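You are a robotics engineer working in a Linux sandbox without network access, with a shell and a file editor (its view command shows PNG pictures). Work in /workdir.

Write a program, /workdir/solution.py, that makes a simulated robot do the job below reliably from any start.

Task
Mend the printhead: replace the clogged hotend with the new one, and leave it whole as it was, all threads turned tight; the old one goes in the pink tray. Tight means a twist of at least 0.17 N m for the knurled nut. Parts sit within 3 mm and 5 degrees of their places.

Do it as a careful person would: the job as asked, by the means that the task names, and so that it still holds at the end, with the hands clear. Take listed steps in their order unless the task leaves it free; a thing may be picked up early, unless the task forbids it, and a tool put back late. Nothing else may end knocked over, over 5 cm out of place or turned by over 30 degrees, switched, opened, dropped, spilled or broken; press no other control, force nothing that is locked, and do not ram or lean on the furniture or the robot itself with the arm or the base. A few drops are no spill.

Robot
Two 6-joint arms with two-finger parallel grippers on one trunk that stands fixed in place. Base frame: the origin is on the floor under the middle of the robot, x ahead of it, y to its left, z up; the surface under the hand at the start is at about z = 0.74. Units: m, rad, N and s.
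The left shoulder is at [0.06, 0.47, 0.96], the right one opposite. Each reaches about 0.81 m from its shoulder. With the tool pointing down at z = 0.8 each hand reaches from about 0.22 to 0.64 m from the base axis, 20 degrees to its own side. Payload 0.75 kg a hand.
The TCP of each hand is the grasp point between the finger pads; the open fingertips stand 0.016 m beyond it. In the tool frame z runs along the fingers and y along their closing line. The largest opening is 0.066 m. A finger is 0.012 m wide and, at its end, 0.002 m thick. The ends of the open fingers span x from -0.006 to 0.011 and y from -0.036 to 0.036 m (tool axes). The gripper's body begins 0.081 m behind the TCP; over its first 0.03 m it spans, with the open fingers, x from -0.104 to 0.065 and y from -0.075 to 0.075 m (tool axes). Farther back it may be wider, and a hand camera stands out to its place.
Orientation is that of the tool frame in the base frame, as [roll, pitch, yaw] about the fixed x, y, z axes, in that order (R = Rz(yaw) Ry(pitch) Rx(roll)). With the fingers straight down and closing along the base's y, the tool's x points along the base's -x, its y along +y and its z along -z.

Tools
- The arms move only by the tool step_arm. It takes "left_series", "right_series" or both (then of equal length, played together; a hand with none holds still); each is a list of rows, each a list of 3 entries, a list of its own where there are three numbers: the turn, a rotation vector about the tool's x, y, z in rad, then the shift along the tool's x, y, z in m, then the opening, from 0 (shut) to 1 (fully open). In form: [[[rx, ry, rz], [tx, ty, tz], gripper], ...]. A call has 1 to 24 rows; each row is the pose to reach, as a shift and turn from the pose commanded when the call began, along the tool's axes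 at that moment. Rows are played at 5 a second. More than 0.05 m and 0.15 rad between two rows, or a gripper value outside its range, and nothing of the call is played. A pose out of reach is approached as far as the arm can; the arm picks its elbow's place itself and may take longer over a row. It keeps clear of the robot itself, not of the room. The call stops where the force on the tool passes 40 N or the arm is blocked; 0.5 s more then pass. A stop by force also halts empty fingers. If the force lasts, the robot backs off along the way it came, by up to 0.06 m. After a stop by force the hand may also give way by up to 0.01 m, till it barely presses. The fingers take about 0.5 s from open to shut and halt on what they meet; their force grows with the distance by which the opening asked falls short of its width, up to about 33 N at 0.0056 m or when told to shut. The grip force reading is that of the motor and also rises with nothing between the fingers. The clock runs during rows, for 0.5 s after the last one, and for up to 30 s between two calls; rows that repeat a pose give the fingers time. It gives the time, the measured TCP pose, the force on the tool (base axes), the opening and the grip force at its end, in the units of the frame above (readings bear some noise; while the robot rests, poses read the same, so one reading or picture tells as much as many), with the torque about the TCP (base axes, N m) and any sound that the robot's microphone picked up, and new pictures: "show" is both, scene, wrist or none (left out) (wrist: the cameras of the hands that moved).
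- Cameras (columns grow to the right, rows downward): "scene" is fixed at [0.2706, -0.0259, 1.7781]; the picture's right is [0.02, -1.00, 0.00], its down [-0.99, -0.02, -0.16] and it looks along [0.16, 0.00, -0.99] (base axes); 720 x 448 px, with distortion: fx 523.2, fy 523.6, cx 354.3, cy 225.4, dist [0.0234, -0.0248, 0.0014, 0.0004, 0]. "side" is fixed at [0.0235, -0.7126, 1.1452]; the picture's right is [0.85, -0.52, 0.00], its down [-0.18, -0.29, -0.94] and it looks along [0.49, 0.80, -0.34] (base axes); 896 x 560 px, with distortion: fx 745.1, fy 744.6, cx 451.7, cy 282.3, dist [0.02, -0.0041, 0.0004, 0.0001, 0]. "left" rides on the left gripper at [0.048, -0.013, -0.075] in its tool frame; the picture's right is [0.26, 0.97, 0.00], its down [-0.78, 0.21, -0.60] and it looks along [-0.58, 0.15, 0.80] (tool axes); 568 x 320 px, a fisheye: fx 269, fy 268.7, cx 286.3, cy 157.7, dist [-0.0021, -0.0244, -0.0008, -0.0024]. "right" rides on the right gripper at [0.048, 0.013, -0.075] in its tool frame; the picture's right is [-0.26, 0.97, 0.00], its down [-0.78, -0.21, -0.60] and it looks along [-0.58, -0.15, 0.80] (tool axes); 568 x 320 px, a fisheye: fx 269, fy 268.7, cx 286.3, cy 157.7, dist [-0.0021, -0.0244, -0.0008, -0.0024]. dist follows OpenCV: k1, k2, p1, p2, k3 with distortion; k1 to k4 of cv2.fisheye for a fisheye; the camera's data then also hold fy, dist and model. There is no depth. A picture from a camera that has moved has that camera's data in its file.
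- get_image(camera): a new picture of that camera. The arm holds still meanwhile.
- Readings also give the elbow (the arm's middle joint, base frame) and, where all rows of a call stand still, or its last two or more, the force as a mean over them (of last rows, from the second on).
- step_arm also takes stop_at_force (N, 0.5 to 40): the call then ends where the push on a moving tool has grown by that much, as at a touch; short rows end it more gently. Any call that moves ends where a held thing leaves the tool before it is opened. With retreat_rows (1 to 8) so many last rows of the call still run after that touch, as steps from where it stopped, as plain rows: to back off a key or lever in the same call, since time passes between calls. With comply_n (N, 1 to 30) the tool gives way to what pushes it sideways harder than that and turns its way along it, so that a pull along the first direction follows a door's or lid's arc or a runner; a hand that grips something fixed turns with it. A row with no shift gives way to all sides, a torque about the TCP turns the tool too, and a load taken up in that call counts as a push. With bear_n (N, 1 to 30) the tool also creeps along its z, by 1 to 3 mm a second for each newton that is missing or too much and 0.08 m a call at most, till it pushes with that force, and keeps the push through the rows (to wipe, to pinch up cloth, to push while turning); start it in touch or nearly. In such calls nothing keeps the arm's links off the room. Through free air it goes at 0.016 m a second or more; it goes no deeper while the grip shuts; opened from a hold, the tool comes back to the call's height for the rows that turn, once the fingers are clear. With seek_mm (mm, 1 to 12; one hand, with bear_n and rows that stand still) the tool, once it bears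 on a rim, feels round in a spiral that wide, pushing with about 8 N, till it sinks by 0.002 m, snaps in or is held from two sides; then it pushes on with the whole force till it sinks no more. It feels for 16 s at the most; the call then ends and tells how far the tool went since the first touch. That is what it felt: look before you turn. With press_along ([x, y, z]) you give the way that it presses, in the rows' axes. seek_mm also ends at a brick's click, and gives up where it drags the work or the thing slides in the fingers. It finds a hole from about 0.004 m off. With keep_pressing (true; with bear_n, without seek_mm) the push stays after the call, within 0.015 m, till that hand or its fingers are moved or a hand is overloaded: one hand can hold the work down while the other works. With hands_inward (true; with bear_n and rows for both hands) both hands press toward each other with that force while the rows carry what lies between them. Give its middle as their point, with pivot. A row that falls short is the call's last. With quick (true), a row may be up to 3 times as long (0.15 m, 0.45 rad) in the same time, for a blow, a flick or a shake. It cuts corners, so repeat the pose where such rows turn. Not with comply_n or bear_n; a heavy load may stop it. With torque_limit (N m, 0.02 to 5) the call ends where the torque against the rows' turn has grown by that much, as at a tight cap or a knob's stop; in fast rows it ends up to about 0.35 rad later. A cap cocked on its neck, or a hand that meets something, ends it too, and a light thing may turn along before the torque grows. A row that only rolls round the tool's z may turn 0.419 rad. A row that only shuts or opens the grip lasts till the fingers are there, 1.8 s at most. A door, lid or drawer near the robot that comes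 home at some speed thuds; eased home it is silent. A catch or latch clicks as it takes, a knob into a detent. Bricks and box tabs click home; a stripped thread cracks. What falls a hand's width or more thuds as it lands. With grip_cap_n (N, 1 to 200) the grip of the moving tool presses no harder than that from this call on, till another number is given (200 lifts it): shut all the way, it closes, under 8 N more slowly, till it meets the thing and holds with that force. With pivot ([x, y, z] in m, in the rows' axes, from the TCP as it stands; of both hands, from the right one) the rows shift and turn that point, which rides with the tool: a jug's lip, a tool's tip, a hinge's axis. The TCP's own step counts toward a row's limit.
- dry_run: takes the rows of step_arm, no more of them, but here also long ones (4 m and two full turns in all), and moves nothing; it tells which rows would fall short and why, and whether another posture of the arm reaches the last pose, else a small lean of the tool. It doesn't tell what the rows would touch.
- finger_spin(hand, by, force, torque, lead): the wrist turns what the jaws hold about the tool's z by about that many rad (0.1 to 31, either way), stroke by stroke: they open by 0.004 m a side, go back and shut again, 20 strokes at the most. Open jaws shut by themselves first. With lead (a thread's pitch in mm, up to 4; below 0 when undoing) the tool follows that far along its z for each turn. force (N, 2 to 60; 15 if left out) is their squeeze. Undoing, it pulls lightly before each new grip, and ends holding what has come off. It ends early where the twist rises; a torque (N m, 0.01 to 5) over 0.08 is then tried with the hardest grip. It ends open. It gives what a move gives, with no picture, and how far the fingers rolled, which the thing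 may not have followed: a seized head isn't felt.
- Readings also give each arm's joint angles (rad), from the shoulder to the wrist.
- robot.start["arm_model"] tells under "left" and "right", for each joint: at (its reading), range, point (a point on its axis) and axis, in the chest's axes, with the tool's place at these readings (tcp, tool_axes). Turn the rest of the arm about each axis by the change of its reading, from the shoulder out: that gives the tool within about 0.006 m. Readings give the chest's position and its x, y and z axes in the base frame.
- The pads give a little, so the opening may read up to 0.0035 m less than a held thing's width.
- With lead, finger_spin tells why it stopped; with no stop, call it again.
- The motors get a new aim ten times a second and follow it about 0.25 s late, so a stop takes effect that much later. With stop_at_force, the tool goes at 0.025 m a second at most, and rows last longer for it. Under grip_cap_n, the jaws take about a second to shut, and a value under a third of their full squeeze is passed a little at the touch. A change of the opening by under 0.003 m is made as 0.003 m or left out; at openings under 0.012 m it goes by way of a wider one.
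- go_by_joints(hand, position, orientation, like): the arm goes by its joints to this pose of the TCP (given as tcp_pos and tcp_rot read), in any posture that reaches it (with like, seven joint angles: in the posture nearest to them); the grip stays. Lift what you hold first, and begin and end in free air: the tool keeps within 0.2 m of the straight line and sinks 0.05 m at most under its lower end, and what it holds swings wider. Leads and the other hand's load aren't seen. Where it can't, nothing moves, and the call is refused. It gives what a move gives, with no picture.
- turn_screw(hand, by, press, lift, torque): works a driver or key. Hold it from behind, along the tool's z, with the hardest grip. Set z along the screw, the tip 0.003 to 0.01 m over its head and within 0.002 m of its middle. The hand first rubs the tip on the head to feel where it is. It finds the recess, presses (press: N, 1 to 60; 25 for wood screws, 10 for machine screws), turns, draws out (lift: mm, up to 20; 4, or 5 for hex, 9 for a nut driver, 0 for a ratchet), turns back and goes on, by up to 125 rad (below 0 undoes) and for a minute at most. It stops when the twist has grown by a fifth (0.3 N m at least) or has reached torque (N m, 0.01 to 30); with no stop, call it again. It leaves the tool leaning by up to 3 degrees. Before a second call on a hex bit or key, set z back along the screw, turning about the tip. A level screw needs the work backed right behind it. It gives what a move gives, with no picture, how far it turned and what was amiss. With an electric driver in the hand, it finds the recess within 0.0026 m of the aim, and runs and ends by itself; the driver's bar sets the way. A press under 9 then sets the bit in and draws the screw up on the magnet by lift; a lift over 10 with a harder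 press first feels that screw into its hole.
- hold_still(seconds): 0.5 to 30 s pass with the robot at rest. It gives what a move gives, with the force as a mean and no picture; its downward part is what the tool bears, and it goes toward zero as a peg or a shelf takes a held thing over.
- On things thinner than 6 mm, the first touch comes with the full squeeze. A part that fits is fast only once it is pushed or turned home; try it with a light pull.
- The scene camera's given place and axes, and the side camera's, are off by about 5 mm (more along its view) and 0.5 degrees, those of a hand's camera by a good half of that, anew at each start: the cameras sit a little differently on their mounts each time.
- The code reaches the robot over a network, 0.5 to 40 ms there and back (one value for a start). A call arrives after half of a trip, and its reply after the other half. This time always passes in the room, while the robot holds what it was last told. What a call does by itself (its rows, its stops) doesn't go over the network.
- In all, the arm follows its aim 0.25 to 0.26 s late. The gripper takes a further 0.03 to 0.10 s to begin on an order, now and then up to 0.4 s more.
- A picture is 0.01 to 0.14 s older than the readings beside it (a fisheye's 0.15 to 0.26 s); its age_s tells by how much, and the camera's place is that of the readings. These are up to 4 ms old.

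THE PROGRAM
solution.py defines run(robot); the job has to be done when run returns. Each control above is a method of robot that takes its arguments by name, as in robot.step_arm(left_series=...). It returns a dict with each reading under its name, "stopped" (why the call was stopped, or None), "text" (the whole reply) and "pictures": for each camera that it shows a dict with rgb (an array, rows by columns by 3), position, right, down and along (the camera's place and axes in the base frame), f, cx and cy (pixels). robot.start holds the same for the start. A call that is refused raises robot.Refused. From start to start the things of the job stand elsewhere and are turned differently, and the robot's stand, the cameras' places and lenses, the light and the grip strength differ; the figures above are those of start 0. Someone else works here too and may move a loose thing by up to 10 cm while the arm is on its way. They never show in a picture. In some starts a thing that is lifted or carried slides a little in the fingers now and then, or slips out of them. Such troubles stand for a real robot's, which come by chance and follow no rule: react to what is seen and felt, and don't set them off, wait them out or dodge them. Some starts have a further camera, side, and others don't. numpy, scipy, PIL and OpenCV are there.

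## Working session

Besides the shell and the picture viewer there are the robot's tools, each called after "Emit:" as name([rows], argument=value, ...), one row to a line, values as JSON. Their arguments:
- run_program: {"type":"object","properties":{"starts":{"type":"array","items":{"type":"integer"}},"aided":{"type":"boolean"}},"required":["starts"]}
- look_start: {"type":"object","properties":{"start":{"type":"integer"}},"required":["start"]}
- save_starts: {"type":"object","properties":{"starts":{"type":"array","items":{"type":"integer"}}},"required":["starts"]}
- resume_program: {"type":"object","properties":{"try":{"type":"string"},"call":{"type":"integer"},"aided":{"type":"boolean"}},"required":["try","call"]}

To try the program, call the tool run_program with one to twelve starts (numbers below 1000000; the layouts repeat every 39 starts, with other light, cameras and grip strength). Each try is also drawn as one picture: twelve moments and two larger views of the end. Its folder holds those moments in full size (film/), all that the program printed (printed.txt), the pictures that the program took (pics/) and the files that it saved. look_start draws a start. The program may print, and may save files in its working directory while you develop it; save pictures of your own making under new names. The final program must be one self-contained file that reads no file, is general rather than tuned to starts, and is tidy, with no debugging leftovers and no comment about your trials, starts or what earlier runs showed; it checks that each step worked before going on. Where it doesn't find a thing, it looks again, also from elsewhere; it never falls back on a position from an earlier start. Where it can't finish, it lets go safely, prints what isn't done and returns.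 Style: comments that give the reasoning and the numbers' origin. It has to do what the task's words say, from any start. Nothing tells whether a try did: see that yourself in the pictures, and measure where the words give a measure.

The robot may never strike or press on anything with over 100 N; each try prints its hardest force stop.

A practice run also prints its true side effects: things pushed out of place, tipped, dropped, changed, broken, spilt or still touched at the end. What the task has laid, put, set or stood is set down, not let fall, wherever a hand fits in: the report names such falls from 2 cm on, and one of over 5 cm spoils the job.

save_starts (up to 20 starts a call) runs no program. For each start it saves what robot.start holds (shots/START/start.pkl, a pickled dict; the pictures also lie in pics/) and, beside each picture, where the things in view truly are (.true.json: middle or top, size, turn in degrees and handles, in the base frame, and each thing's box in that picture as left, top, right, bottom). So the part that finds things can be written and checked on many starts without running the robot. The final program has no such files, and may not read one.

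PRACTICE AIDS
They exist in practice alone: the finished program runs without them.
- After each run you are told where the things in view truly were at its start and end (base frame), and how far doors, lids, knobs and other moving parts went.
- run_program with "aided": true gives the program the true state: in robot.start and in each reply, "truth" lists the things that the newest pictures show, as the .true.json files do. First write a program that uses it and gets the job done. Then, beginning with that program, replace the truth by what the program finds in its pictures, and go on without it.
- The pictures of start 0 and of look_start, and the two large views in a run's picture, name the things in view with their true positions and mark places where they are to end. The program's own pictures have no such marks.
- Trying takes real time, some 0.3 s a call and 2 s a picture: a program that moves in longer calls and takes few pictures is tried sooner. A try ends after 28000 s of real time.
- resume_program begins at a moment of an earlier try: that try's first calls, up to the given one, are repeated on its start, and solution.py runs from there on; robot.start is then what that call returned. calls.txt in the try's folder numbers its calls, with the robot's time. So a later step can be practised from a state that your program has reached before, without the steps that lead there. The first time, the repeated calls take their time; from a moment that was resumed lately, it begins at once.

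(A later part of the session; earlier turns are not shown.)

```bash
cd /workdir/dev; sed -n 300,570p world.py
```

```text
            hotend.rests.append(pose((-8, 0, 10.9), (0, np.pi / 2, 0)))
            hotend.tipping = [hold((0, 0, 16), a, 28) for a in (0, 180)], 26, rad([0, -76, 0])
        self.parts = [self.cover, self.duct, *self.nuts, self.bar, self.old]
        for part in self.parts:
            part.holder, part.local, part.lost = self.head, part.seat, False
        self.things = [self.board, self.tray, self.head, self.new] + self.parts

    def placed(self):
        return [t for t in self.things if not t.lost and not (t.holder is self.head and self.head.lost)]

    def scene(self, eye, things):
        view = inv(eye.camera)
        hands = [(finger_shape(round(h.opening, 1)), view @ h.T) for h in (self.left, self.right)]
        return [(t.shape, view @ t.T) for t in things] + hands

    def picture(self, eye):
        """A new picture, with its brightness and colour cast evened out on the bare board."""
        pic = eye.picture()
        px = np.mgrid[10:pic.w:12, 10:pic.h:12].reshape(2, -1).T
        px = px[pic.inside(px)]
        bare = (cast(self.scene(eye, self.placed()), pic.rays(px))[1] == GREY_BLUE).all(1)
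        seen = pic.colours(px[None])[0][bare]
        seen = seen[(norm(unit(seen + 1) - unit(np.array(GREY_BLUE)), axis=1) < .09) & (seen[:, 1] > 85)]
        if len(seen) > 25:
            eye.gain = GREY_BLUE / np.median(seen, 0)
        pic.smooth *= eye.gain.astype(np.float32)
        return pic

    def fit(self, eye, pic, doubts, camera=True):
        """Fit things, each within its doubt, to a picture, and the camera's pose with them."""
        things, view = self.placed(), inv(eye.camera)
        cov = eye.cov * camera
        tracked, motions = {}, []
        for thing, doubt in doubts.items():
            F = view @ thing.middle()
            spread = doubt[0] ** 2 + (doubt[5] * thing.shape.radius / 2) ** 2
            if thing.holder is not eye:
                spread += cov[0, 0] + cov[3, 3] * norm((eye.T - thing.middle())[:3, 3]) ** 2
            tracked[things.index(thing)] = 4 * np.sqrt(spread) * pic.f[0] / norm(F[:3, 3])
            motions.append(([i for i, t in enumerate(things) if thing in (t, t.holder)], F, np.diag(doubt ** 2)))
        motions.append(([i for i, t in enumerate(things) if t.holder is not eye], view @ pose(eye.T[:3, 3]), cov))
        return Fit(pic, self.scene(eye, things), tracked, motions)

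    def fit_looks(self, eye, pic, doubts, wanted):
        """A fit, with each of the wanted things in the look that suits the picture best."""
        best = self.fit(eye, pic, doubts)
        for i, thing in enumerate(doubts):
            for look in [look for look in thing.looks if look is not thing.shape]:
                if thing in wanted and best.share[i] < .7:
                    before, thing.shape = thing.shape, look
                    fit = self.fit(eye, pic, doubts)
                    best, thing.shape = (fit, look) if fit.share[i] > best.share[i] + .05 else (best, before)
        return best

    def observe(self, eye, pic, doubts, wanted=()):
        """Update the camera, and the things of which enough edges are there; gives those things."""
        fit, belief = self.fit_looks(eye, pic, doubts, wanted), (eye.causes, eye.spread)
        # A right fit finds some three in four edges, a wrong one a third. Then things are farther
        # off than was thought: try with more doubt, and from where the colours fall into place.
        for by_colours in (False, True):
            poor = fit.whole < .58 or any(share < .5 for t, share in zip(doubts, fit.share) if t in wanted)
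            if poor and eye is not self.overhead:
                eye.blur(loose(5, .03))
                if by_colours:
                    self.line_up(eye, pic)
                other = self.fit(eye, pic, {t: doubt * (4 if t in wanted else 1) for t, doubt in doubts.items()})
                if other.merit > 1.08 * fit.merit + 15:
                    fit, belief = other, (eye.causes, eye.spread)
        eye.causes, eye.spread = belief
        seen = [t for t, share, count in zip(doubts, fit.share, fit.count) if share >= .42 and count >= 25]
        for thing, step in zip(doubts, fit.steps):
            if thing in seen:
                thing.move(step)
        if any(t.holder is not eye for t in seen):
            about = pose(eye.T[:3, 3])
            eye.learn(about @ inv(untwist(fit.steps[-1])) @ inv(about) @ eye.T, fit.cov)
        for thing in wanted:
            if thing in seen:
                self.count_slots(eye, pic, thing)
        return seen

    def hue_agrees(self, eye, pic, thing):
        """Whether the picture shows at least a quarter of the thing's hue where that is strong."""
        things = self.placed()
        px = pic.project(apply(inv(eye.camera) @ thing.T, thing.shape.corners))
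        px = np.mgrid[0:1:16j, 0:1:16j].reshape(2, -1).T * np.ptp(px, axis=0) + px.min(0)
        px = px[pic.inside(px)]
        if not len(px):
            return False
        _, colour, index = cast(self.scene(eye, things), pic.rays(px))
        want, seen = tint(np.nan_to_num(colour)[None])[0, :, :2], tint(pic.colours(px[None]))[0, :, :2]
        strong = (index == things.index(thing)) & (norm(want, axis=1) > .5)
        if strong.sum() < 6:
            return thing is self.cover      # which is white
        return np.median(np.sum(seen * want, 1)[strong] / np.sum(want ** 2, 1)[strong]) > .25

    def count_slots(self, eye, pic, thing):
        """A fit may have locked on to the next slot or fin: move on while that leaves fewer edges unfound."""
        def share(T):
            scene, index = self.scene(eye, self.placed()), self.placed().index(thing)
            scene[index] = thing.shape, inv(eye.camera) @ T
            weight = Edges(pic, scene, index).search(scene[index][1], 2)[1]
            return np.sum(weight > .2) / (len(weight) + 20)
        for _ in range(3 if thing.period else 0):
            poses = [thing.T @ pose(np.multiply(thing.period, k)) for k in (0, -1, 1)]
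            best = np.argmax([share(T) + .015 * (T is poses[0]) for T in poses])
            if not best:
                return
            note('slot', thing.name, best)
            thing.T = poses[best]
            thing.move(self.fit(eye, pic, {thing: thing.doubt(1)}, False).steps[0])

    def line_up(self, eye, pic):
        """Shift and turn the camera's pose till the colours about the head fall roughly where the picture has them."""
        at = self.head.T[:3, 3]
        px = np.mgrid[4:pic.w:7, 4:pic.h:7].reshape(2, -1).T
        rays, scene = pic.rays(px[pic.inside(px)]), self.scene(eye, [t for t in self.placed() if t.holder is not eye])
        depth, colour, _ = cast(scene[:-2], rays)
        X = apply(eye.camera, rays * np.minimum(depth, 9999)[:, None])
        near = norm(X - at, axis=1) < 125
        if near.sum() < 50:
            return
        X, want = X[near], tint(colour[near][None])
        hidden = np.zeros((pic.h, pic.w), np.uint8)
        shape, T = scene[-2 if eye is self.left else -1]
        for solid in shape.solids:
            if apply(T, solid.corners)[:, 2].min() > -30:
                cv2.fillConvexPoly(hidden, cv2.convexHull(pic.project(apply(T, solid.corners)).astype(np.int32)), 1)
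        moves = [pose(at) @ flat(x, y, 0, rad(a)) @ pose(-at) for x, y, a in product(range(-44, 45, 4), range(-44, 45, 4), (-6, -2, 2, 6))]
        camera = eye.camera
        px = np.array([pic.project(apply(inv(D @ camera), X)) for D in moves])
        valid = pic.inside(px) & (cv2.remap(hidden, *px.astype(np.float32).transpose(2, 0, 1), cv2.INTER_NEAREST) == 0)
        wrong = np.minimum(np.sum((tint(pic.colours(px)) - want) ** 2, 2), .5)
        eye.assume(moves[np.argmin((np.sum(wrong * valid, 1) + 5) / (valid.sum(1) + 10))] @ eye.T)

    def guesses(self, eye, pic, thing, look, rest, near, radius, floor):
        """Likely poses of a thing in its rest pose `rest` about a place, by its colours as seen from above."""
        riders = [t for t in self.things if t.holder is thing]
        model = [(look, rest)] + [(t.shape, rest @ t.local) for t in riders]
        middle = apply(rest, thing.shape.centre)
        cell = max(thing.shape.radius / 30, radius / 170, 1.)
        n = int(thing.shape.radius / cell) + 5
        above = pose((middle[0], middle[1], 1500), (np.pi, 0, 0))
        grid = np.mgrid[-n:n + 1, -n:n + 1].T.reshape(-1, 2) * (cell, -cell)
        rays = unit(np.c_[grid, np.full(len(grid), 1500.)])
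        depth, colour, _ = cast([(s, inv(above) @ T) for s, T in model], rays)
        solid = np.isfinite(depth).reshape(2 * n + 1, -1)
        height = np.where(solid, (1500 - depth * rays[:, 2]).reshape(solid.shape), 0)
        colour = np.where(solid[..., None], colour.reshape(solid.shape + (3,)), GREY_BLUE)
        pattern = softened(tint(cv2.GaussianBlur(colour.astype(np.float32), (0, 0), 1.5)))
        level = np.where(cv2.dilate(solid.astype(np.uint8), np.ones((9, 9))), np.round(height / 22), -1)

        m = int(radius / cell) + n
        xy = np.mgrid[-m:m + 1, -m:m + 1].T * cell + near[:2]
        known = self.scene(eye, [t for t in self.placed() if t is not thing and t not in riders])
        yaws = np.arange(0, 1 if thing in self.nuts else 360, 15)
        misfit = np.zeros((len(yaws),) + xy.shape[:2], np.float32)
        for layer in (level == k for k in np.unique(level[level >= 0])):
            # The picture, drawn on the level of this layer. Known things count as bare board where
            # they hide that level, or look as they should.
            X = apply(inv(eye.camera), np.dstack([xy, np.full(xy.shape[:2], BOARD_TOP + floor + height[layer].mean())]))
            px, coarse = pic.project(X), X[1::3, 1::3]
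            depth, behind, _ = cast(known, unit(coarse.reshape(-1, 3)))
            usual = tint(np.where(np.isfinite(behind), behind, GREY_BLUE).reshape(coarse.shape))
            hides = depth.reshape(coarse.shape[:2]) < norm(coarse, axis=2)
            usual = cv2.resize(np.dstack([usual, hides]), X.shape[:2], interpolation=cv2.INTER_NEAREST)
            seen = tint(cv2.GaussianBlur(pic.colours(px), (0, 0), 1.2))
            blind = (usual[..., 3] > 0) | ~pic.inside(px) | (norm(seen - usual[..., :3], axis=2) < .5 * norm(usual[..., :3], axis=2))
            # The hand and the head cast soft shadows: take the board's local brightness out.
            bare, shade = ~blind & (norm(seen[..., :2], axis=2) < .25), 0
            for bound in (.8, .2, .12):
                weight = (bare & (np.abs(seen[..., 2] - shade) < bound)).astype(np.float32)
                sums = cv2.GaussianBlur(np.dstack([weight * seen[..., 2], weight]).astype(np.float32), (0, 0), 10 / cell)
                shade = sums[..., 0] / (sums[..., 1] + .01)
            seen[..., 2] -= shade
            seen = softened(seen) * ~blind[..., None]
            seen = np.dstack([-2 * seen, np.sum(seen ** 2, 2)]).astype(np.float32)
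            kernels = (np.dstack([pattern, np.ones(solid.shape)]) * layer[..., None]).astype(np.float32)
            for i, yaw in enumerate(yaws):
                turned = cv2.warpAffine(kernels, cv2.getRotationMatrix2D((n, n), -float(yaw), 1), solid.shape)
                misfit[i] += sum(cv2.filter2D(seen[..., c], -1, turned[..., c]) for c in range(4))
        # 0 for a perfect match, 1 for the bare board.
        misfit = 1 + misfit / np.sum(pattern ** 2)
        allowed = norm(xy - near[:2], axis=2) < radius
        if not self.board.lost:
            # On the head, or on and about the board; the leaflet behind it shows the parts too.
            ground, size = (self.head, (75, 85)) if floor else (self.board, (420, 190))
            allowed &= (np.abs(apply(inv(ground.T), np.dstack([xy, xy[..., 0] * 0]))[..., :2]) < size).all(2)
        misfit[:, ~allowed] = 9
        # A heatsink looks lighter or darker than the board, as one sees between its fins or not.
        # So the colours tell where a hotend is, but every turn about that place has to be tried.
        slack, most = (.7, 24) if thing in (self.old, self.new) else (.25, 5)
        found, bound = [], misfit.min() + slack * (misfit.min() < .9)
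        while misfit.min() < bound and len(found) < most:
            i, row, column = np.unravel_index(misfit.argmin(), misfit.shape)
            found.append(flat(*xy[row, column], BOARD_TOP + floor, rad(yaws[i])) @ flat(*-middle[:2]) @ rest)
            misfit[i, norm(xy - xy[row, column], axis=2) < (12 if len(yaws) == 1 else np.inf)] = 9
        return found

    def search(self, eye, pic, thing, near, radius, share=.45):
        """Find a lost thing that lies somewhere about a place: guess by colours, decide by edges."""
        before, close = thing.T, thing.seat is not None and eye is not self.overhead
        others = [t for t in self.placed() if t.seat is not None and t is not thing] * close
        thing.lost = False

        def fitted(look, T, doubt):
            thing.shape, thing.T = look, T
            fit = self.fit(eye, pic, {thing: doubt}, False)
            thing.move(fit.steps[0])
            valid = (fit.count[0] >= 25 and all(norm((t.middle() - thing.middle())[:3, 3]) > 8 for t in others)
                     and self.hue_agrees(eye, pic, thing))
            return Match(fit.count[0] * fit.share[0] ** 2 * valid, fit.share[0], look, thing.T)

        def best(matches):
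            return max(matches, key=lambda match: match.merit, default=Match(0, 0, thing.shape, before))
        starts, floors = [], [0]
        if close and norm(near[:2] - self.head.T[:2, 3]) < 110:
            # It may have fallen back onto its guides, or onto the head's block or the parts on it.
            starts = [(look, self.head.T @ raised(thing.seat, z) @ rest)
                      for look, rest, z in product(thing.looks, thing.rests, np.linspace(0, thing.entry, 3))]
            floors = [0, 8, 28, 48]
        for look, rest, floor in product(thing.looks, thing.rests, floors):
            starts += [(look, T) for T in self.guesses(eye, pic, thing, look, rest, near, radius, floor)]
        matches = sorted((fitted(*start, lying(4 if close else 10, .12)) for start in starts), key=lambda match: -match.merit)
        result = best(matches)
        if close and matches:
            # It may lean on something. For a part that was set down level, that has to fit clearly
            # better, and most of all for a nut, whose round outline says little of its tilt.
            free = np.array([4, 4, 4, .15, .15, .12])
            leaning = best(fitted(match.look, match.T, free) for match in matches[:4])
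            about = pose(apply(leaning.T, thing.shape.centre))
            leans = [about @ pose((0, 0, 3), .3 * np.array([np.cos(a), np.sin(a), 0])) @ inv(about) for a in rad(np.arange(0, 360, 60))]
            leaning = best([leaning] + [fitted(leaning.look, D @ leaning.T, free) for D in leans])
            sunk = BOARD_TOP - apply(leaning.T, thing.shape.corners)[:, 2].min()
            if sunk > 1:
                sight = (leaning.T - eye.camera)[:3, 3]
                leaning = fitted(leaning.look, pose(sight / sight[2] * sunk) @ leaning.T, free * (.3, .3, 0, .2, .2, .2))
            if leaning.merit > (.9 if thing is self.new else 2.2 if thing in self.nuts else 1.2) * result.merit:
                result = leaning
        if not result.merit or result.share < share:
            thing.T, thing.lost = before, True
            return False
        thing.shape, thing.T = result.look, result.T
        self.count_slots(eye, pic, thing)
        # What looks the same from both ends is taken to have turned the least.
        if thing in (self.cover, self.duct, self.bar, *self.nuts) and abs(yaw_of(inv(before) @ thing.T)) > np.pi / 2:
            thing.T = thing.T @ flat(0, 0, 0, np.pi) if tilt_of(thing.T) < 1 else thing.T
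        note('found', thing.name, result.share, thing.looks.index(thing.shape), twist(inv(self.board.T) @ thing.T))
        return True

    def clearance(self, T, opening, obstacles):
        """The least gap between a gripper at T and obstacles, given as (shape, pose)."""
        gaps = []
        for shape in (finger_shape(opening), GRIPPER_BODY):
            corners = apply(T, shape.corners)
            # The leaflet stands behind the board, 45 mm or more from its edge.
            gaps.append(195 - apply(inv(self.board.T), corners)[:, 1].max())
            # The robot keeps off its own base plate, which lies before the table's edge.
            gaps.append((corners[:, ::2] - (190, 830)).max(1).min())
            for other, place in obstacles:
                gaps.append(other.distance(apply(inv(place), corners)).min())
                gaps.append(shape.distance(apply(inv(T) @ place, other.points[::3])).min())
        return min(gaps)

    def obstacles(self, *but):
        return [(t.shape, t.T) for t in self.placed() if t not in but]
```

```bash
cd /workdir/dev; cat models.py arm.py
```

```text
# ---------------------------------------------------------------- the things of the job
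# Sizes (mm) and colours are those of the parts, measured in the hand camera's pictures. A thing's
# origin is the middle of its underside. The head's x runs along its bar toward the tray, its y
# from the duct to the motor.

GREY_BLUE, WOOD, GREEN, PINK = (138, 150, 155), (195, 170, 120), (54, 95, 70), (196, 142, 166)
WHITE, SILVER, STEEL, ZINC = (195, 197, 188), (160, 161, 163), (150, 150, 155), (132, 133, 137)
SLATE, DARK, SHADE, BLACK = (92, 92, 98), (67, 68, 70), (45, 45, 47), (35, 35, 38)
YELLOW, BRASS, RED, BLUE = (165, 132, 40), (150, 110, 40), (150, 35, 35), (45, 100, 182)
KNURL, OCHRE, BRONZE = (92, 76, 40), (120, 92, 38), (48, 38, 18)
SOOT, CHAR, GOO = (52, 42, 33), (18, 15, 13), (150, 75, 42)
SIDES = (-1, 1)
TIP = 16.                       # fingertips beyond the TCP
BOARD_TOP = 749.                # the table (740) and the board on it (9)
AHEAD = np.array([450, 100, BOARD_TOP])     # the middle of the table before the robot
PITCH = 1.                      # of the studs' thread
THREAD = 6.2                    # a nut rests this high above its seat when it is off the thread
RIBS = [(-170, 30, 4, 8, 6), (-210, 30, 4, 8, 6), (-190, -80, 6, 26, 5), (-300, 100, 5.5, 25, 6),
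        (152, 90, 4, 14.5, 5), (188, 90, 4, 14.5, 5)]      # on the board: x, y, half sizes, height


def octagon(x0, x1, y0, y1, c):
    return np.array([(x0 + c, y0), (x1 - c, y0), (x1, y0 + c), (x1, y1 - c),
                     (x1 - c, y1), (x0 + c, y1), (x0, y1 - c), (x0, y0 + c)], float)


def bevelled(x0, x1, y0, y1, z0, z1, c, colour, below=False):
    wide, small = octagon(x0, x1, y0, y1, c), octagon(x0 + c, x1 - c, y0 + c, y1 - c, c / 10)
    solids = [Solid(wide, z0 + c * below, z1 - c, colour), Solid(wide, z1 - c, z1, colour, top=small)]
    return solids + [Solid(small, z0, z0 + c, colour, top=wide)] * below


def rim(x, a, b, wall, z0, z1, side=SHADE, top=SLATE):
    walls = [(x - a, x + a, -b, wall - b), (x - a, x + a, b - wall, b),
             (x - a, x - a + wall, wall - b, b - wall), (x + a - wall, x + a, wall - b, b - wall)]
    return [box(*w, z0, z1 - .1, side) for w in walls] + [box(*w, z1 - .1, z1, top) for w in walls]


def pin(x, y, r, z0, z1, point):
    return [rod(x, y, r, z0, z1 - 2, STEEL), Solid(ring(x, y, r), z1 - 2, z1, STEEL, top=ring(x, y, point))]


def board_shape():
    solids = [box(-370, 370, -150, 150, -9, 0, GREY_BLUE), box(-900, 900, -200, 900, -40, -9, WOOD, edges=False)]
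    return Shape(solids + [box(x - a, x + a, y - b, y + b, 0, h, SLATE) for x, y, a, b, h in RIBS], 3)


def tray_shape():
    return Shape([box(-56, 56, -54, 54, 0, 4, PINK)] + rim(0, 60, 58, 4, 0, 20, PINK, PINK), 3)


def head_shape():
    solids = bevelled(-75, 75, -75, 85, 0, 8.2, 1.8, GREEN) + bevelled(-63.9, 63.9, -57.7, 28.1, 8.2, 28, 3, DARK)
    solids += [box(-21.2, 21.2, 33.8, 76.1, 8.2, 29, BLACK)] + bevelled(-21.2, 21.2, 33.8, 76.1, 29, 33, 2.8, ZINC)
    solids += rim(0, 14.5, 16.5, 2, 28, 33.3)
    for i in SIDES:
        solids += [rod(15.45 * i, 54.95 + 15.45 * j, 2, 33, 33.2, BLACK, 8) for j in SIDES]
        solids += [rod(54.3 * i, -50.1, 3.05, 28, 28.5, STEEL)] + rim(56 * i, 5.9, 18.4, 2.2, 28, 35.7)
        solids += [rod(34 * i, 0, 4.9, 28, 44, BRASS)] + pin(34 * i, 0, 3.1, 44, 64, 2)
        solids += [rod(27 * i, -43, 4, 28, 44, DARK)] + pin(27 * i, -43, 2.2, 44, 56.3, 1.6)
    return Shape(solids, 2)


def hotend_shape(fins, gaps, sock, nozzle, goo=()):
    lengthwise = pose((0, 0, 8), (np.pi / 2, 0, 0))
    solids = [box(-10.9, 10.9, y - .9, y + .9, 0, 16, fins) for y in np.linspace(-12.1, 12.1, 8)]
    solids += [box(-10.3, 10.3, -12, 12, .3, 15.7, gaps, edges=False), rod(0, 0, 1.85, 13, 24.6, STEEL, place=lengthwise),
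               rod(0, 0, 3.3, 41.3, 45.3, nozzle, place=lengthwise),
               Solid(ring(0, 0, 2.7), 45.3, 49, nozzle, top=ring(0, 0, .5), place=lengthwise)]
    return Shape(solids + bevelled(-9.3, 9.3, -41.3, -24.6, 1.6, 14.4, 2.6, sock, True) + list(goo), 1.)


def bar_shape():
    return Shape([box(-44, 44, -9, 9, 0, 9, RED)] + [rod(34 * i, 0, 3.9, 9, 9.05, BLACK) for i in SIDES], 1.)


def nut_shape(top, side):
    return Shape([rod(0, 0, 8, 0, 5, side, edges=False), rod(0, 0, 12.1, 5, 14.9, side, 24),
                  rod(0, 0, 12.1, 14.9, 15, top, 24), rod(0, 0, 3, 15, 15.05, BLACK)], .8)


def duct_shape():
    solids = [box(-35.3, 35.3, -17.2, 17.2, 0, 4.8, YELLOW), box(-14.8, 14.8, -14.8, 14.8, 4.8, 16, SHADE),
              rod(0, 0, 5.3, 16, 16.1, STEEL, 16)]
    for i in SIDES:
        solids += [rod(27 * i, 0, 3.6, 4.8, 4.85, DARK)] + [rod(11.46 * i, 11.46 * j, 2.1, 16, 16.2, STEEL, 8) for j in SIDES]
    return Shape(solids, 1.)


def cover_shape():
    solids = bevelled(-61.2, 61.2, -21.2, 21.2, 26.5, 47, .8, WHITE)
    solids += [box(7.5 * i - 1.06, 7.5 * i + 1.06, -12.9, 12.9, 47, 47.05, BLACK) for i in range(-4, 5)]
    for i in SIDES:
        solids += [box(*sorted((51.7 * i, 61.2 * i)), -20.6, 20.6, 6.5, 26.5, WHITE),
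                   box(*sorted((53.5 * i, 58.5 * i)), -15, 15, 0, 6.5, WHITE)]
    return Shape(solids)


@lru_cache(None)
def finger_shape(opening):
    """Both fingers in the tool frame: two wedges with a round knuckle, and the linkage as a blind."""
    solids = []
    for s in SIDES:
        def wedge(back, front, z0, z1, **more):
            a, b = (rect(x0, x1, *sorted((s * (y0 + opening / 2), s * (y1 + opening / 2)))) for x0, x1, y0, y1 in (back, front))
            return Solid(a, z0, z1, SHADE, top=b, **more)
        solids += [wedge((-20.3, 19.3, 5.45, 24.6), (-1.6, 8.3, .47, 1.95), -38, TIP),
                   wedge((-31.4, 0, 8.4, 22), (-20.3, 0, 5.45, 22), -70, -38),
                   Solid(ring(19.2, 50.7, 8.64, 18), *sorted((s * 6.5, s * 26)), SHADE,
                         place=pose((0, s * opening / 2, 0), (-np.pi / 2, 0, 0))),
                   wedge((-32, 36, 10, 27), (-18, 16, 6, 24), -85, -36, edges=False),
                   wedge((10, 38, 9, 27), (10, 26.8, 6.5, 26), -85, -50.7, edges=False)]
    return Shape(solids)


# The gripper's rail, its camera, and the paddle on the side away from the camera.
GRIPPER_BODY = Shape([box(-35, 35, -75, 75, -95, -60, SHADE), box(35, 65, -35, 35, -115, -68, SHADE),
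                      box(-110, -35, -40, 40, -135, -90, SHADE)], 10)


# ---------------------------------------------------------------- the arms

JOINTS = [0, 1, 3, 4, 5, 6]     # the third reading is of a joint that this arm doesn't have
WIDEST = 66.                    # largest opening
REACH = 582.                    # shoulder to wrist; the straight arm spans 606, and is sluggish near that
EASY_REACH = 550.               # up to here it stops within some 3 mm of its aim
STIFFNESS = np.array([200, 200, 200, 45, 45, 10.])     # N m / rad, from the joints' lag under load


def upright(yaw):
    """Tool pointing down; at yaw 0 the fingers close along y and the camera is on the -x side."""
    return flat(0, 0, 0, yaw) @ np.diag([-1., 1., -1., 1.])


class Arm:
    """One arm in the terms of its own readings (base frame, mm)."""

    def __init__(self, robot, side):
        self.robot, self.side = robot, side
        start = robot.start
        model = start['arm_model'][side]
        axes, chest = np.array(start['chest axes']), np.array(start['chest position'])
        self.at = np.array(model['at'])[JOINTS]
        self.limits = np.array(model['range'])[JOINTS]
        self.points = (np.array(model['point'])[JOINTS] @ axes + chest) * 1000
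        self.axes = unit(np.array(model['axis'])[JOINTS] @ axes)
        self.home = pose((np.array(model['tcp']) @ axes + chest) * 1000)
        self.home[:3, :3] = Rot.from_matrix((np.array(model['tool_axes']) @ axes).T).as_matrix()
        self.shoulder, self.wrist = self.points[1], apply(inv(self.home), self.points[4])
        self.sounds = []
        self.take_in(start)
        self.command = self.read.copy()
        self.grip = min(self.opening / WIDEST, 1.)
        # Friction holds each joint short of its command by `play`, whichever way it comes, and
        # the arm's weight by `sag`. First guesses (degrees); both are learnt from every free move.
        self.play = rad([.12, .75, .4, .15, .25, .2])
        self.sag = rad([.05, -.5, .25, 0., -.2, .1])

    def take_in(self, reply):
        side = self.side
        self.reply = reply
        self.read = pose(np.array(reply[side + '_tcp_pos']) * 1000)
        self.read[:3, :3] = Rot.from_euler('xyz', reply[side + '_tcp_rot']).as_matrix()
        self.q = self.solve(self.read, np.array(reply[side + '_joint angles'])[JOINTS])
        self.opening = reply[side + '_opening'] * 1000
        self.force = np.array(reply[side + '_ft_force'])
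        self.torque = np.array(reply[side + '_wrist_torque']) @ self.read[:3, 2]
        self.sounds += [line for line in reply['text'].split('\n') if line.startswith('heard')]

    def forward(self, q):
        """Tool pose at these joint angles, and its Jacobian (turns count as at a lever of 200 mm)."""
        T, axes, points = np.eye(4), [], []
        turns = Rot.from_rotvec(self.axes * (q - self.at)[:, None]).as_matrix()
        for axis, point, R in zip(self.axes, self.points, turns):
            axes.append(T[:3, :3] @ axis)
            points.append(apply(T, point))
            E = np.eye(4)
            E[:3, :3], E[:3, 3] = R, point - R @ point
            T = T @ E
        T = T @ self.home
        return T, np.hstack([np.cross(axes, T[:3, 3] - points), np.array(axes) * 200]).T

    def solve(self, T, q):
        """Joint angles near q for a tool pose."""
        q = np.array(q, float)
        for _ in range(25):
            F, J = self.forward(q)
            miss = np.r_[T[:3, 3] - F[:3, 3], 200 * Rot.from_matrix(T[:3, :3] @ F[:3, :3].T).as_rotvec()]
            if norm(miss) < .02:
                break
            q += np.clip(np.linalg.solve(J.T @ J + 4 * np.eye(6), J.T @ miss), -.3, .3)
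        return q

    def reach(self, q, at, place):
        """q with the shoulder and the elbow turned so that the tool's point `at` comes to a place."""
        q = np.array(q, float)
        for _ in range(25):
            T, J = self.forward(q)
            miss = place - apply(T, at)
            if norm(miss) < .02:
                break
            J = J[:3, :3] + np.cross(J[3:, :3].T, T[:3, :3] @ at).T / 200
            q[:3] += np.clip(np.linalg.solve(J.T @ J + 4 * np.eye(3), J.T @ miss), -.3, .3)
            q[2] = max(q[2], rad(8))
        return q

    def joints_for(self, T):
        """Joint angles for a tool pose: of the wrist's two ways to take it, the nearer one that is in range."""
        q = self.reach(np.r_[self.q[:3], 0, 0, 0], self.wrist, apply(T, self.wrist))
        F, J = self.forward(q)
        z, y, last = J[3:, 3:].T / 200
        axes = Rot.from_matrix(np.array([np.cross(y, z), y, z]).T)
        a, b, c = (axes.inv() * Rot.from_matrix(T[:3, :3] @ F[:3, :3].T) * axes).as_euler('ZYZ')
        ways = (np.array([(a, b, c), (a + np.pi, -b, c + np.pi)]) * (1, 1, np.sign(z @ last)) + np.pi) % (2 * np.pi) - np.pi
        q[3:] = min(ways, key=lambda w: abs(w[0]) + abs(w[0] - self.q[3]) + 9 * (np.abs(w).max() > rad(170)))
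        return self.solve(T, q)

    def path(self, T, step):
        """Joint angles on the way to T. The fingertips go straight, and the wrist's joints turn evenly,
        which keeps them in range and takes them smoothly past the straight wrist."""
        end, tip = self.joints_for(T), np.array([0, 0, TIP])
        a, b = (apply(self.forward(q)[0], tip) for q in (self.q, end))
        n = int(np.ceil(max(norm(b - a) / step, np.abs(end - self.q).max() / .12, 1)))
        return [self.reach(self.q + s * (end - self.q), tip, a + s * (b - a)) for s in np.arange(1, n + 1) / n]

    @staticmethod
    def line(A, B, step):
        """Poses from A to B, no more than `step` and 0.14 rad apart."""
        x = twist(inv(A) @ B)
        n = int(np.ceil(max(norm(x[:3]) / step, norm(x[3:]) / .14, 1)))
        return [A @ untwist(x * s) for s in np.arange(1, n + 1) / n]

    def play_rows(self, rows, **options):
        """One call, with rows of turn and shift from the commanded pose; tells whether all were played."""
        series = [[x[3:].tolist(), (x[:3] / 1000).tolist(), self.grip] for x in rows]
        self.take_in(self.robot.step_arm(**{self.side + '_series': series}, **options))
        done = not self.reply['stopped'] and 'out of reach' not in self.reply['text']
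        self.command = self.command @ untwist(rows[-1]) if done else self.read.copy()
        if not done and 'torque_limit' in options:
            # The joint runs on a little past the stop; its twist shows where the command was left.
            self.command = self.read @ flat(0, 0, 0, -self.torque / STIFFNESS[5])
        return done

    def send(self, poses, opening=None, **options):
        """Play commanded poses, with long steps divided."""
        if opening is not None:
            self.grip = float(np.clip(opening / WIDEST, 0, 1))
        poses = [T for A, B in zip([self.command] + poses, poses) for T in self.line(A, B, 48)]
        return all(self.play_rows([twist(inv(self.command) @ T) for T in poses[i:i + 24]], **options)
                   for i in range(0, len(poses), 24))

    def lead(self):
        """How far each joint's command is ahead of its reading."""
        return self.solve(self.command, self.q) - self.q

    def led(self, lead):
        """The command that lies `lead` ahead of the joints' readings."""
        return self.forward(self.q + lead)[0] @ inv(self.forward(self.q)[0]) @ self.read

    def follow(self, path, opening=None, free=True, **options):
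        """Bring the readings along these joint angles: each joint is commanded ahead by its play and sag."""
        start = last = self.q
        lead, way, commands = self.lead(), np.zeros(6), []
        for q in path:
            moving = np.abs(q - last) > rad(.04)
            way, last = np.where(moving, np.sign(q - last), way), np.where(moving, q, last)
            lead = np.where(way != 0, self.sag + way * self.play, np.clip(lead, self.sag - .8 * self.play, self.sag + .8 * self.play))
            commands.append(self.led(q - start + lead))
        done = self.send(commands + commands[-1:], opening, **options)
        if free and done:
            slid = (way != 0) & (way * (self.q - start) > rad(.3))
            miss = np.clip(np.where(slid, q - self.q, 0), -rad(1), rad(1))
            self.sag += .3 * miss
            self.play = np.clip(self.play + .15 * miss * way, rad(.05), rad(2))
        return done

    def nudge(self, miss, lever, weights):
        """One small correction of the point at `lever` from the TCP (base axes).

        The joints stick and then slip by some 0.2 degrees, so each one that is moved adds an
        error of its own: take the set of joints that promises the least error in all.
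        """
        J = self.forward(self.q)[1]
        J[:3] += np.cross(J[3:].T, lever).T / 200
        J, miss = J * weights[:, None], miss * np.repeat([1, 200], 3) * weights

        def outcome(used):
            change = np.linalg.lstsq(J * used, miss, rcond=1e-3)[0] * used
            return np.sum((J @ change - miss) ** 2) + np.sum((rad(.06) * J * used) ** 2) + 500 * change @ change, change
        change = min((outcome(np.array(used)) for used in product((0, 1), repeat=6) if any(used)), key=lambda o: o[0])[1]
        way, lead = np.sign(change), self.lead()
        fresh = change + self.sag + way * self.play
        # A joint that has had this command already, and stuck, is urged by as much again.
        urged = way * np.maximum(way * fresh, way * lead + np.maximum(.8 * np.abs(change), rad(.08)))
        rest = np.clip(lead, self.sag - .7 * self.play, self.sag + .7 * self.play)
        return self.send([self.led(np.where(way != 0, urged, rest))])

    def push(self, force, at):
        """Lead the joints so far that the point `at` of the tool pushes with this force (N, base axes)."""
        T, J = self.forward(self.q)
        lever = T[:3, :3] @ np.asarray(at, float) / 1000
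        bend = J.T @ np.r_[np.asarray(force) / 1000, np.cross(lever, force) / 200] / STIFFNESS
        command = self.led(bend + self.sag + self.play * np.clip(bend / rad(.5), -1, 1))
        return self.send(self.line(self.command, command, 5) + [command])

    def roll(self, angle, step=rad(22), **options):
        """Turn the last joint alone; a row that only rolls may be up to 24 degrees long."""
        left = abs(angle)
        while left > 1e-6:
            now = min(left, 23 * step)
            n = int(np.ceil(now / step - 1e-6))
            rows = [np.array([0, 0, 0, 0, 0, np.sign(angle) * now * min(i, n) / n]) for i in range(1, n + 2)]
            if not self.play_rows(rows, **options):
                return False
            left -= now
        return True
```

```bash
cd /workdir/dev; cat dbg.py x_stress.py ed.py; sed -n 283,302p job.py; cat sv.py lib.py tq.py; head -30 geom.py; grep -n "^def \|^class " geom.py track.py
```

```text
# ---- development wrapper
import pickle, traceback, sys, glob, time, zlib
np.set_printoptions(precision=1, suppress=True, linewidth=200)
class Rec:
    def __init__(s, robot):
        s.r = robot; s.start = robot.start; s.Refused = robot.Refused; s.n = 0; s.truth = None
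    def __getattr__(s, name):
        if name.startswith('__'): raise AttributeError(name)
        def f(**k):
            d = getattr(s.r, name)(**k); s.n += 1
            if name == 'get_image': s.truth = d.get('truth'); s.pic = d['pictures']
            else: s.t = d['t']
            ex = [l for l in d['text'].split('\n') if not l.startswith(('left_', 'right_', 't:', 'chest', 'left joints', 'right joints', 'taken'))]
            if ex and name != 'get_image': print('   [%d]' % s.n, ' | '.join(ex))
            return d
        return f
ROB = None; VIEWS = []
import builtins
LOG = []
def print(*a, **k):
    LOG.append(' '.join(str(x) for x in a))
    with open('log.txt', 'a') as f: f.write(LOG[-1] + '\n')
def note(*a):
    print('  %d' % ROB.n, *[('%.2f' % x if isinstance(x, (float, np.floating)) else x * ([1, 1, 1, 57.3, 57.3, 57.3] if len(x) == 6 and np.abs(x[3:]).max() < 3.2 and not (x is a[-1] and a[0] in ('down', 'over')) and not (x is a[-2] and a[0] == 'over') else 1) if isinstance(x, np.ndarray) else x) for x in a])
_fit = World.fit
def fit(s, eye, pic, doubts, camera=True):
    f = _fit(s, eye, pic, doubts, camera); k = [1, 1, 1, 57.3, 57.3, 57.3]
    if camera:
        print('    %d %s' % (ROB.n, eye.name[0]), *['%s %.2f/%d%s' % (SHORT[t.name], sh, n, ' %s' % (x * k) if norm(x * k) > 1.5 else '') for t, sh, n, x in zip(doubts, f.share, f.count, f.steps) if n or doubts[t][0] not in (.7, 2, 1.5, 0)], '| cam %.1f %.1f w %.2f m %.0f' % (norm(f.steps[-1][:3]), 57.3 * norm(f.steps[-1][3:]), f.whole, f.merit))
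    return f
SHORT = {'board': 'brd', 'tray': 'tray', 'printhead': 'head', 'new hotend': 'new', 'clogged hotend': 'old', 'cover': 'cov', 'fan duct': 'duct', 'clamp bar': 'bar', 'left nut': 'nL', 'right nut': 'nR'}
World.fit = fit
_pic = World.picture
def picture(s, eye):
    flush(s)
    pic = _pic(s, eye); s._last = (ROB.n, eye, ROB.pic[eye.name], eye.gain.copy(), eye.read.copy(), {t.name: t.T for t in s.placed()}, eye.camera)
    return pic
def flush(s):
    l = s.__dict__.pop('_last', None)
    if l:
        n, eye, d, gain, read, before, cam0 = l; d = dict(d); d['rgb'] = cv2.imencode('.jpg', d['rgb'], [1, 93])[1]
        VIEWS.append(dict(n=n, eye=eye.name, pic=d, gain=gain, camera=eye.camera, things={t.name: t.T for t in s.placed()}, before=before, cam0=cam0,
                          hands=[(h.opening, h.T) for h in (s.left, s.right)], truth=ROB.truth, mount=eye.mount, cov=eye.cov, read=read, q=getattr(eye, 'q', None), holders={t.name: getattr(t.holder, 'name', None) for t in s.placed()}))
World.picture = picture
_rows = Arm.play_rows
def play_rows(s, rows, **k):
    flush(JOB); return _rows(s, rows, **k)
Arm.play_rows = play_rows
_settle = Hand.settle
def settle(s, T, within, at=(0, 0, TIP), **k):
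    n = ROB.n; m = s.miss(T, at); _settle(s, T, within, at, **k)
    if ROB.n > n: note('settle', ROB.n - n, m, s.miss(T, at))
Hand.settle = settle
def freeze(job):
    ids = {id(o): k for k, o in [('L', job.left), ('R', job.right), ('O', job.overhead)] + [(t.name, t) for t in job.things]}
    ok = (np.ndarray, list, float, int, bool, type(None), dict, np.floating, np.bool_)
    fz = lambda o, keys=None: {k: ('ref', ids[id(v)]) if id(v) in ids else v for k, v in o.__dict__.items() if (id(v) in ids or isinstance(v, ok)) and (keys is None or k in keys) and k not in ('_last', 'things', 'parts', 'nuts')}
    return dict(job=fz(job), **{k: fz(o) for k, o in [('L', job.left), ('R', job.right), ('O', job.overhead)]}, **{t.name: fz(t, STATE) for t in job.things})
STATE = ('holder', 'local', 'lost')
def thaw(job, st):
    obj = dict(job=job, L=job.left, R=job.right, O=job.overhead, **{t.name: t for t in job.things})
    for k, d in st.items():
        for a, v in d.items(): setattr(obj[k], a, obj[v[1]] if isinstance(v, tuple) else v)
def compare(job):
    if not ROB.truth: return
    b = [t for t in ROB.truth if t['name'] == 'printhead']
    if not b: return
    H = flat(*np.array(b[0]['centre'][:2]) * 1e3, 749, rad(b[0]['yaw'])) @ flat(0, -5)
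    items = ['%s %s %.0f/%.0f' % (t['name'], apply(inv(H), np.array(t['centre']) * 1e3), t['yaw'] - b[0]['yaw'], t['tilt']) for t in ROB.truth if 'centre' in t and t['name'] not in ('printhead', 'print head leaflet')]
    print('   truth', '; '.join(i for i in items if i not in SAID)); SAID.update(items)
SAID = set()
def run(robot):
    global ROB, JOB
    ROB = Rec(robot); first = 0
    if RESUME:
        ROB.n, first, st, ROB.start = pickle.load(open('/workdir/runs/%03d_start%d/state%02d.pkl' % RESUME, 'rb'))
    JOB = job = Job(ROB)
    if RESUME: thaw(job, st)
    start = {k: v for k, v in ROB.start.items()}
    try:
        if EXPERIMENT: return EXPERIMENT(job)
        for i, (what, step) in list(enumerate(job.steps()))[first:]:
            flush(job); pickle.dump((ROB.n, i, freeze(job), start), open('state%02d.pkl' % i, 'wb'))
            print('== %d call %d t %.0f cpu %.0f: %s' % (i, ROB.n, getattr(ROB, 't', 0) if 't' in ROB.__dict__ else 0, time.process_time(), what))
            (job.attempt(step) if hasattr(job, 'attempt') else step()); compare(job)
            if i == LAST: flush(job); pickle.dump((ROB.n, i + 1, freeze(job), start), open("state%02d.pkl" % (i + 1), "wb")); break
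        print('== finished call %d t %.0f cpu %.0f' % (ROB.n, ROB.t, time.process_time()))
    except Exception:
        print(traceback.format_exc())
        if hasattr(job, 'give_up'): job.give_up()
    finally:
        flush(job); pickle.dump(VIEWS, open('views.pkl', 'wb')); builtins.print((['-'] + [l for l in LOG if l.startswith('== ')])[-1], '|', LOG[-1][-200:] if not LOG[-1].startswith('==') else '', '| troubles', sum('!!' in l for l in LOG))
VERBOSE = True; RESUME = None; LAST = 99; EXPERIMENT = None
RNG=None;DROPS=None
def undo(job,tag):
    hand=job.left;hand.press(10);o=[]
    for i in range(16):
        hand.roll(-rad(1.5));o.append((deg(hand.q[5]),hand.lead()[5]*10,hand.torque))
    o=np.array(o);print('UNDO',tag,'lag',' '.join('%.2f'%x for x in o[:,1]),'rd',' '.join('%.2f'%x for x in o[:,2]))
_loosen=Job.loosen
def loosen(s):
    undo(s,'first');s.left.roll(rad(2))
    if s.left.q[5]>0:_loosen(s)
Job.loosen=loosen
_screw=Job.screw_on;DONE=set()
def screw_on(s,nut):
    _screw(s,nut)
    if nut not in DONE:
        DONE.add(nut);s.reach_for(s.left,nut);s.regrip(nut,-1,False);undo(s,'mine');s.left.press(0);s.left.release(nut.gape);s.left.go(raised(s.left.T,20),step=12);_screw(s,nut)
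Job.screw_on=screw_on
_follow=Hand.follow
def follow(s,path,opening=None,free=True,**k):
    global RNG,DROPS
    if RNG is None:
        RNG=np.random.default_rng(zlib.crc32(ROB.start['pictures']['scene']['rgb'].tobytes())+SEED)
        DROPS=[(n,RNG.integers(0,2 if n!='new hotend' else 1)) for n in RNG.choice(KINDS,NDROP,replace=False)];print('DROPS',DROPS)
    t=s.load
    if t is not None and t.holder is s and free and norm((s.forward(path[-1])[0]-s.read)[:2,3])>60:
        for i,(n,skip) in enumerate(DROPS):
            if n==t.name:
                DROPS[i]=(n,skip-1)
                if skip==0:
                    m=RNG.integers(1,len(path)+1);_follow(s,path[:m],None,False)
                    print('DROP',ROB.n,t.name,twist(inv(JOB.head.T)@t.T)[:3]);s.send([s.command],s.opening+8);s.send([s.command],0);return False
    return _follow(s,path,opening,free,**k)
Hand.follow=follow
KINDS=['cover','fan duct','left nut','right nut','clamp bar','clogged hotend','new hotend'];NDROP=2;SEED=0
def sub(f,a,b,n=1):
    f='/workdir/dev/'+f;s=open(f).read(); assert s.count(a)>=1,(f,a); assert n==0 or s.count(a)==n,(f,a,s.count(a)); open(f,'w').write(s.replace(a,b))
def between(f,a,b,new):
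    f='/workdir/dev/'+f;s=open(f).read();assert s.count(a)==1,(a,s.count(a));i=s.index(a);j=s.index(b,i+1);open(f,'w').write(s[:i]+new+s[j:])
            points = list(product(*(np.linspace(a, b, int((b - a) / 10) + 2) for a, b in zip(low[:2], high[:2])), [0]))
            taken.append(apply(inv(self.board.T) @ T, points)[:, :2])
            wanted.append(np.full(len(points), gap))
        taken, wanted = np.vstack(taken), np.concatenate(wanted)
        middles = np.mgrid[-350:351:10, -130:91:10].reshape(2, -1).T
        half = (thing.high - thing.low)[:2] / 2
        for turn in turns:
            R = flat(0, 0, 0, turn)[:2, :2]
            gaps = norm(np.maximum(np.abs((taken @ R)[None] - (middles @ R)[:, None]) - half, 0), axis=2)
            lack = np.maximum((wanted - gaps).max(1), 0)
            fits = (np.abs(middles) + np.abs(R) @ half < (362, 142)).all(1) & (gaps.min(1) > 4)
            for xy, short in zip(middles[fits], lack[fits]):
                yield self.board.T @ flat(*xy, 0, turn) @ flat(*-thing.shape.centre[:2]), short

    def best_place(self, hand, places):
        """Of poses with their costs, the one that is best if reach and room for the gripper count too."""
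        thing, best, least = hand.load, None, np.inf
        grip, obstacles = inv(thing.local), self.obstacles(thing)
        places = [(T, cost + max(0, hand.stretch(T @ grip) - REACH + 10)) for T, cost in places]
        for T, cost in sorted(places, key=lambda place: place[1])[:500]:
# show views of a run: sv.py RUN "[calls]" scale cols [nodraw]
import sys,pickle,json,glob,time
note=lambda *a:None
for f in ('geom','track','models','arm','world'):exec(open('/workdir/dev/%s.py'%f).read())
exec('def loadlog'+open('/workdir/dev/util.py').read().split('def loadlog')[1].split('from scipy.optimize')[0])
np.set_printoptions(precision=2,suppress=True,linewidth=200)
class Fake:
    def __init__(s,n):s.start=pickle.load(open('/workdir/shots/%d/start.pkl'%n,'rb'))
W=World(Fake(8));TH={t.name:t for t in W.things}
def folder(r):return '/workdir/runs/%03d_start%d'%r if isinstance(r,tuple) else glob.glob('/workdir/runs/%03d_*'%r)[0]
def views(r):return pickle.load(open(folder(r)+'/views.pkl','rb'))
def load(v):
    d=dict(v['pic']);d['rgb']=cv2.imdecode(d['rgb'],1);pic=Picture(d);pic.smooth*=v['gain'].astype(np.float32)
    C=inv(v['camera']);names=list(v['things']);return pic,[(TH[n].shape,C@v['things'][n]) for n in names]+[(finger_shape(round(o,1)),C@T) for o,T in v['hands']],names
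if __name__=='__main__' and sys.argv[0].endswith('sv.py'):
    V=views(eval(sys.argv[1]));sel=eval(sys.argv[2]);s=float(sys.argv[3]);ims=[]
    for n in sel:
        v=min(V,key=lambda v:abs(v['n']-n));pic,scene,names=load(v)
        im=draw(pic,scene,s,[] if len(sys.argv)>5 else range(len(names)));im=cv2.resize(im,(int(568*s),int(320*s)));cv2.putText(im,'%d'%v['n'],(2,14),0,.5,(0,255,255),1);ims.append(im)
    sheet(ims,int(sys.argv[4]))
import sys;sys.argv[0]='x'
exec(open('/workdir/dev/sv.py').read())
def restore(v,before=True):
    eye={'left':W.left,'right':W.right,'scene':W.overhead}[v['eye']]
    for t in W.things:t.holder=None;t.lost=True
    src=v['before' if before else 'things']
    for n,T in src.items():TH[n].local=T;TH[n].lost=False
    for h,(o,T) in zip((W.left,W.right),v['hands']):h.opening=o;h.read=T.copy();h.causes=h.causes*0
    eye.mount=v['mount'];eye.read=v['cam0' if before else 'camera']@inv(eye.mount);eye.causes=eye.causes*0
    for n,h in v['holders'].items():
        if h and TH[n].local is not None:TH[n].hand_to({'left':W.left,'right':W.right,'printhead':W.head}[h])
    pic=load(v)[0];return eye,pic
def zoom(run,n,name,size=300,draw_=True):
    v=min(views(run),key=lambda v:abs(v['n']-n));pic,scene,names=load(v);i=names.index(name)
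    px=pic.project(apply(scene[i][1],scene[i][0].corners));c=(px.min(0)+px.max(0))/2;r=min(int(np.ptp(px,axis=0).max()/2*1.15),159)
    x,y=int(np.clip(c[0]-r,0,568-2*r)),int(np.clip(c[1]-r,0,320-2*r))
    return cv2.resize(draw(pic,scene,size/2/r,[i] if draw_ else [],(x,y,x+2*r,y+2*r)),(size,size))
import sys;args=sys.argv[1:]
exec(open('/workdir/dev/lib.py').read())
np.set_printoptions(precision=1)
r=eval(args[0]);k=np.array([1,1,1,57.3,57.3,57.3])
for v in views(r):
    if int(args[1])<=v['n']<=int(args[2]) and v['eye']!='scene':
        T=v['hands'][v['eye']=='right'][1];O=v['things'].get(args[3])
        print(v['n'],'q',deg(v['q']),'tip in thing',None if O is None else apply(inv(O)@T,(3.3,0,16)),'z',None if O is None else (inv(O)@T)[:3,2]*57,'open %.1f'%v['hands'][0][0],'stretch %.0f'%norm(apply(v['read']@np.eye(4),W.left.wrist)-W.left.shoulder))
from collections import namedtuple
from contextlib import suppress
from functools import lru_cache, partial
from itertools import product

import cv2
import numpy as np
from scipy.linalg import block_diag
from scipy.spatial.transform import Rotation as Rot

inv = np.linalg.inv
norm = np.linalg.norm
rad, deg = np.radians, np.degrees


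def pose(p=(0, 0, 0), rv=(0, 0, 0)):
    """4x4 pose from a place and a rotation vector."""
    T = np.eye(4)
    T[:3, :3] = Rot.from_rotvec(rv).as_matrix()
    T[:3, 3] = p
    return T


def flat(x, y, z=0., yaw=0.):
    return pose((x, y, z), (0, 0, yaw))


def twist(T):
    """Shift and rotation vector of a pose as six numbers."""
    return np.r_[T[:3, 3], Rot.from_matrix(T[:3, :3]).as_rotvec()]
geom.py:16:def pose(p=(0, 0, 0), rv=(0, 0, 0)):
geom.py:24:def flat(x, y, z=0., yaw=0.):
geom.py:28:def twist(T):
geom.py:33:def untwist(x):
geom.py:37:def apply(T, X):
geom.py:41:def yaw_of(T):
geom.py:45:def tilt_of(T):
geom.py:49:def raised(T, height):
geom.py:53:def unit(v):
geom.py:57:class Picture:
geom.py:116:class Solid:
geom.py:138:def rect(x0, x1, y0, y1, r=0.):
geom.py:146:def ring(x, y, r, n=12):
geom.py:152:def box(x0, x1, y0, y1, z0, z1, colour, r=0., **more):
geom.py:156:def rod(x, y, r, z0, z1, colour, n=12, **more):
geom.py:160:class Shape:
geom.py:205:def cast(scene, rays):
track.py:3:class Edges:
track.py:57:class Fit:
```

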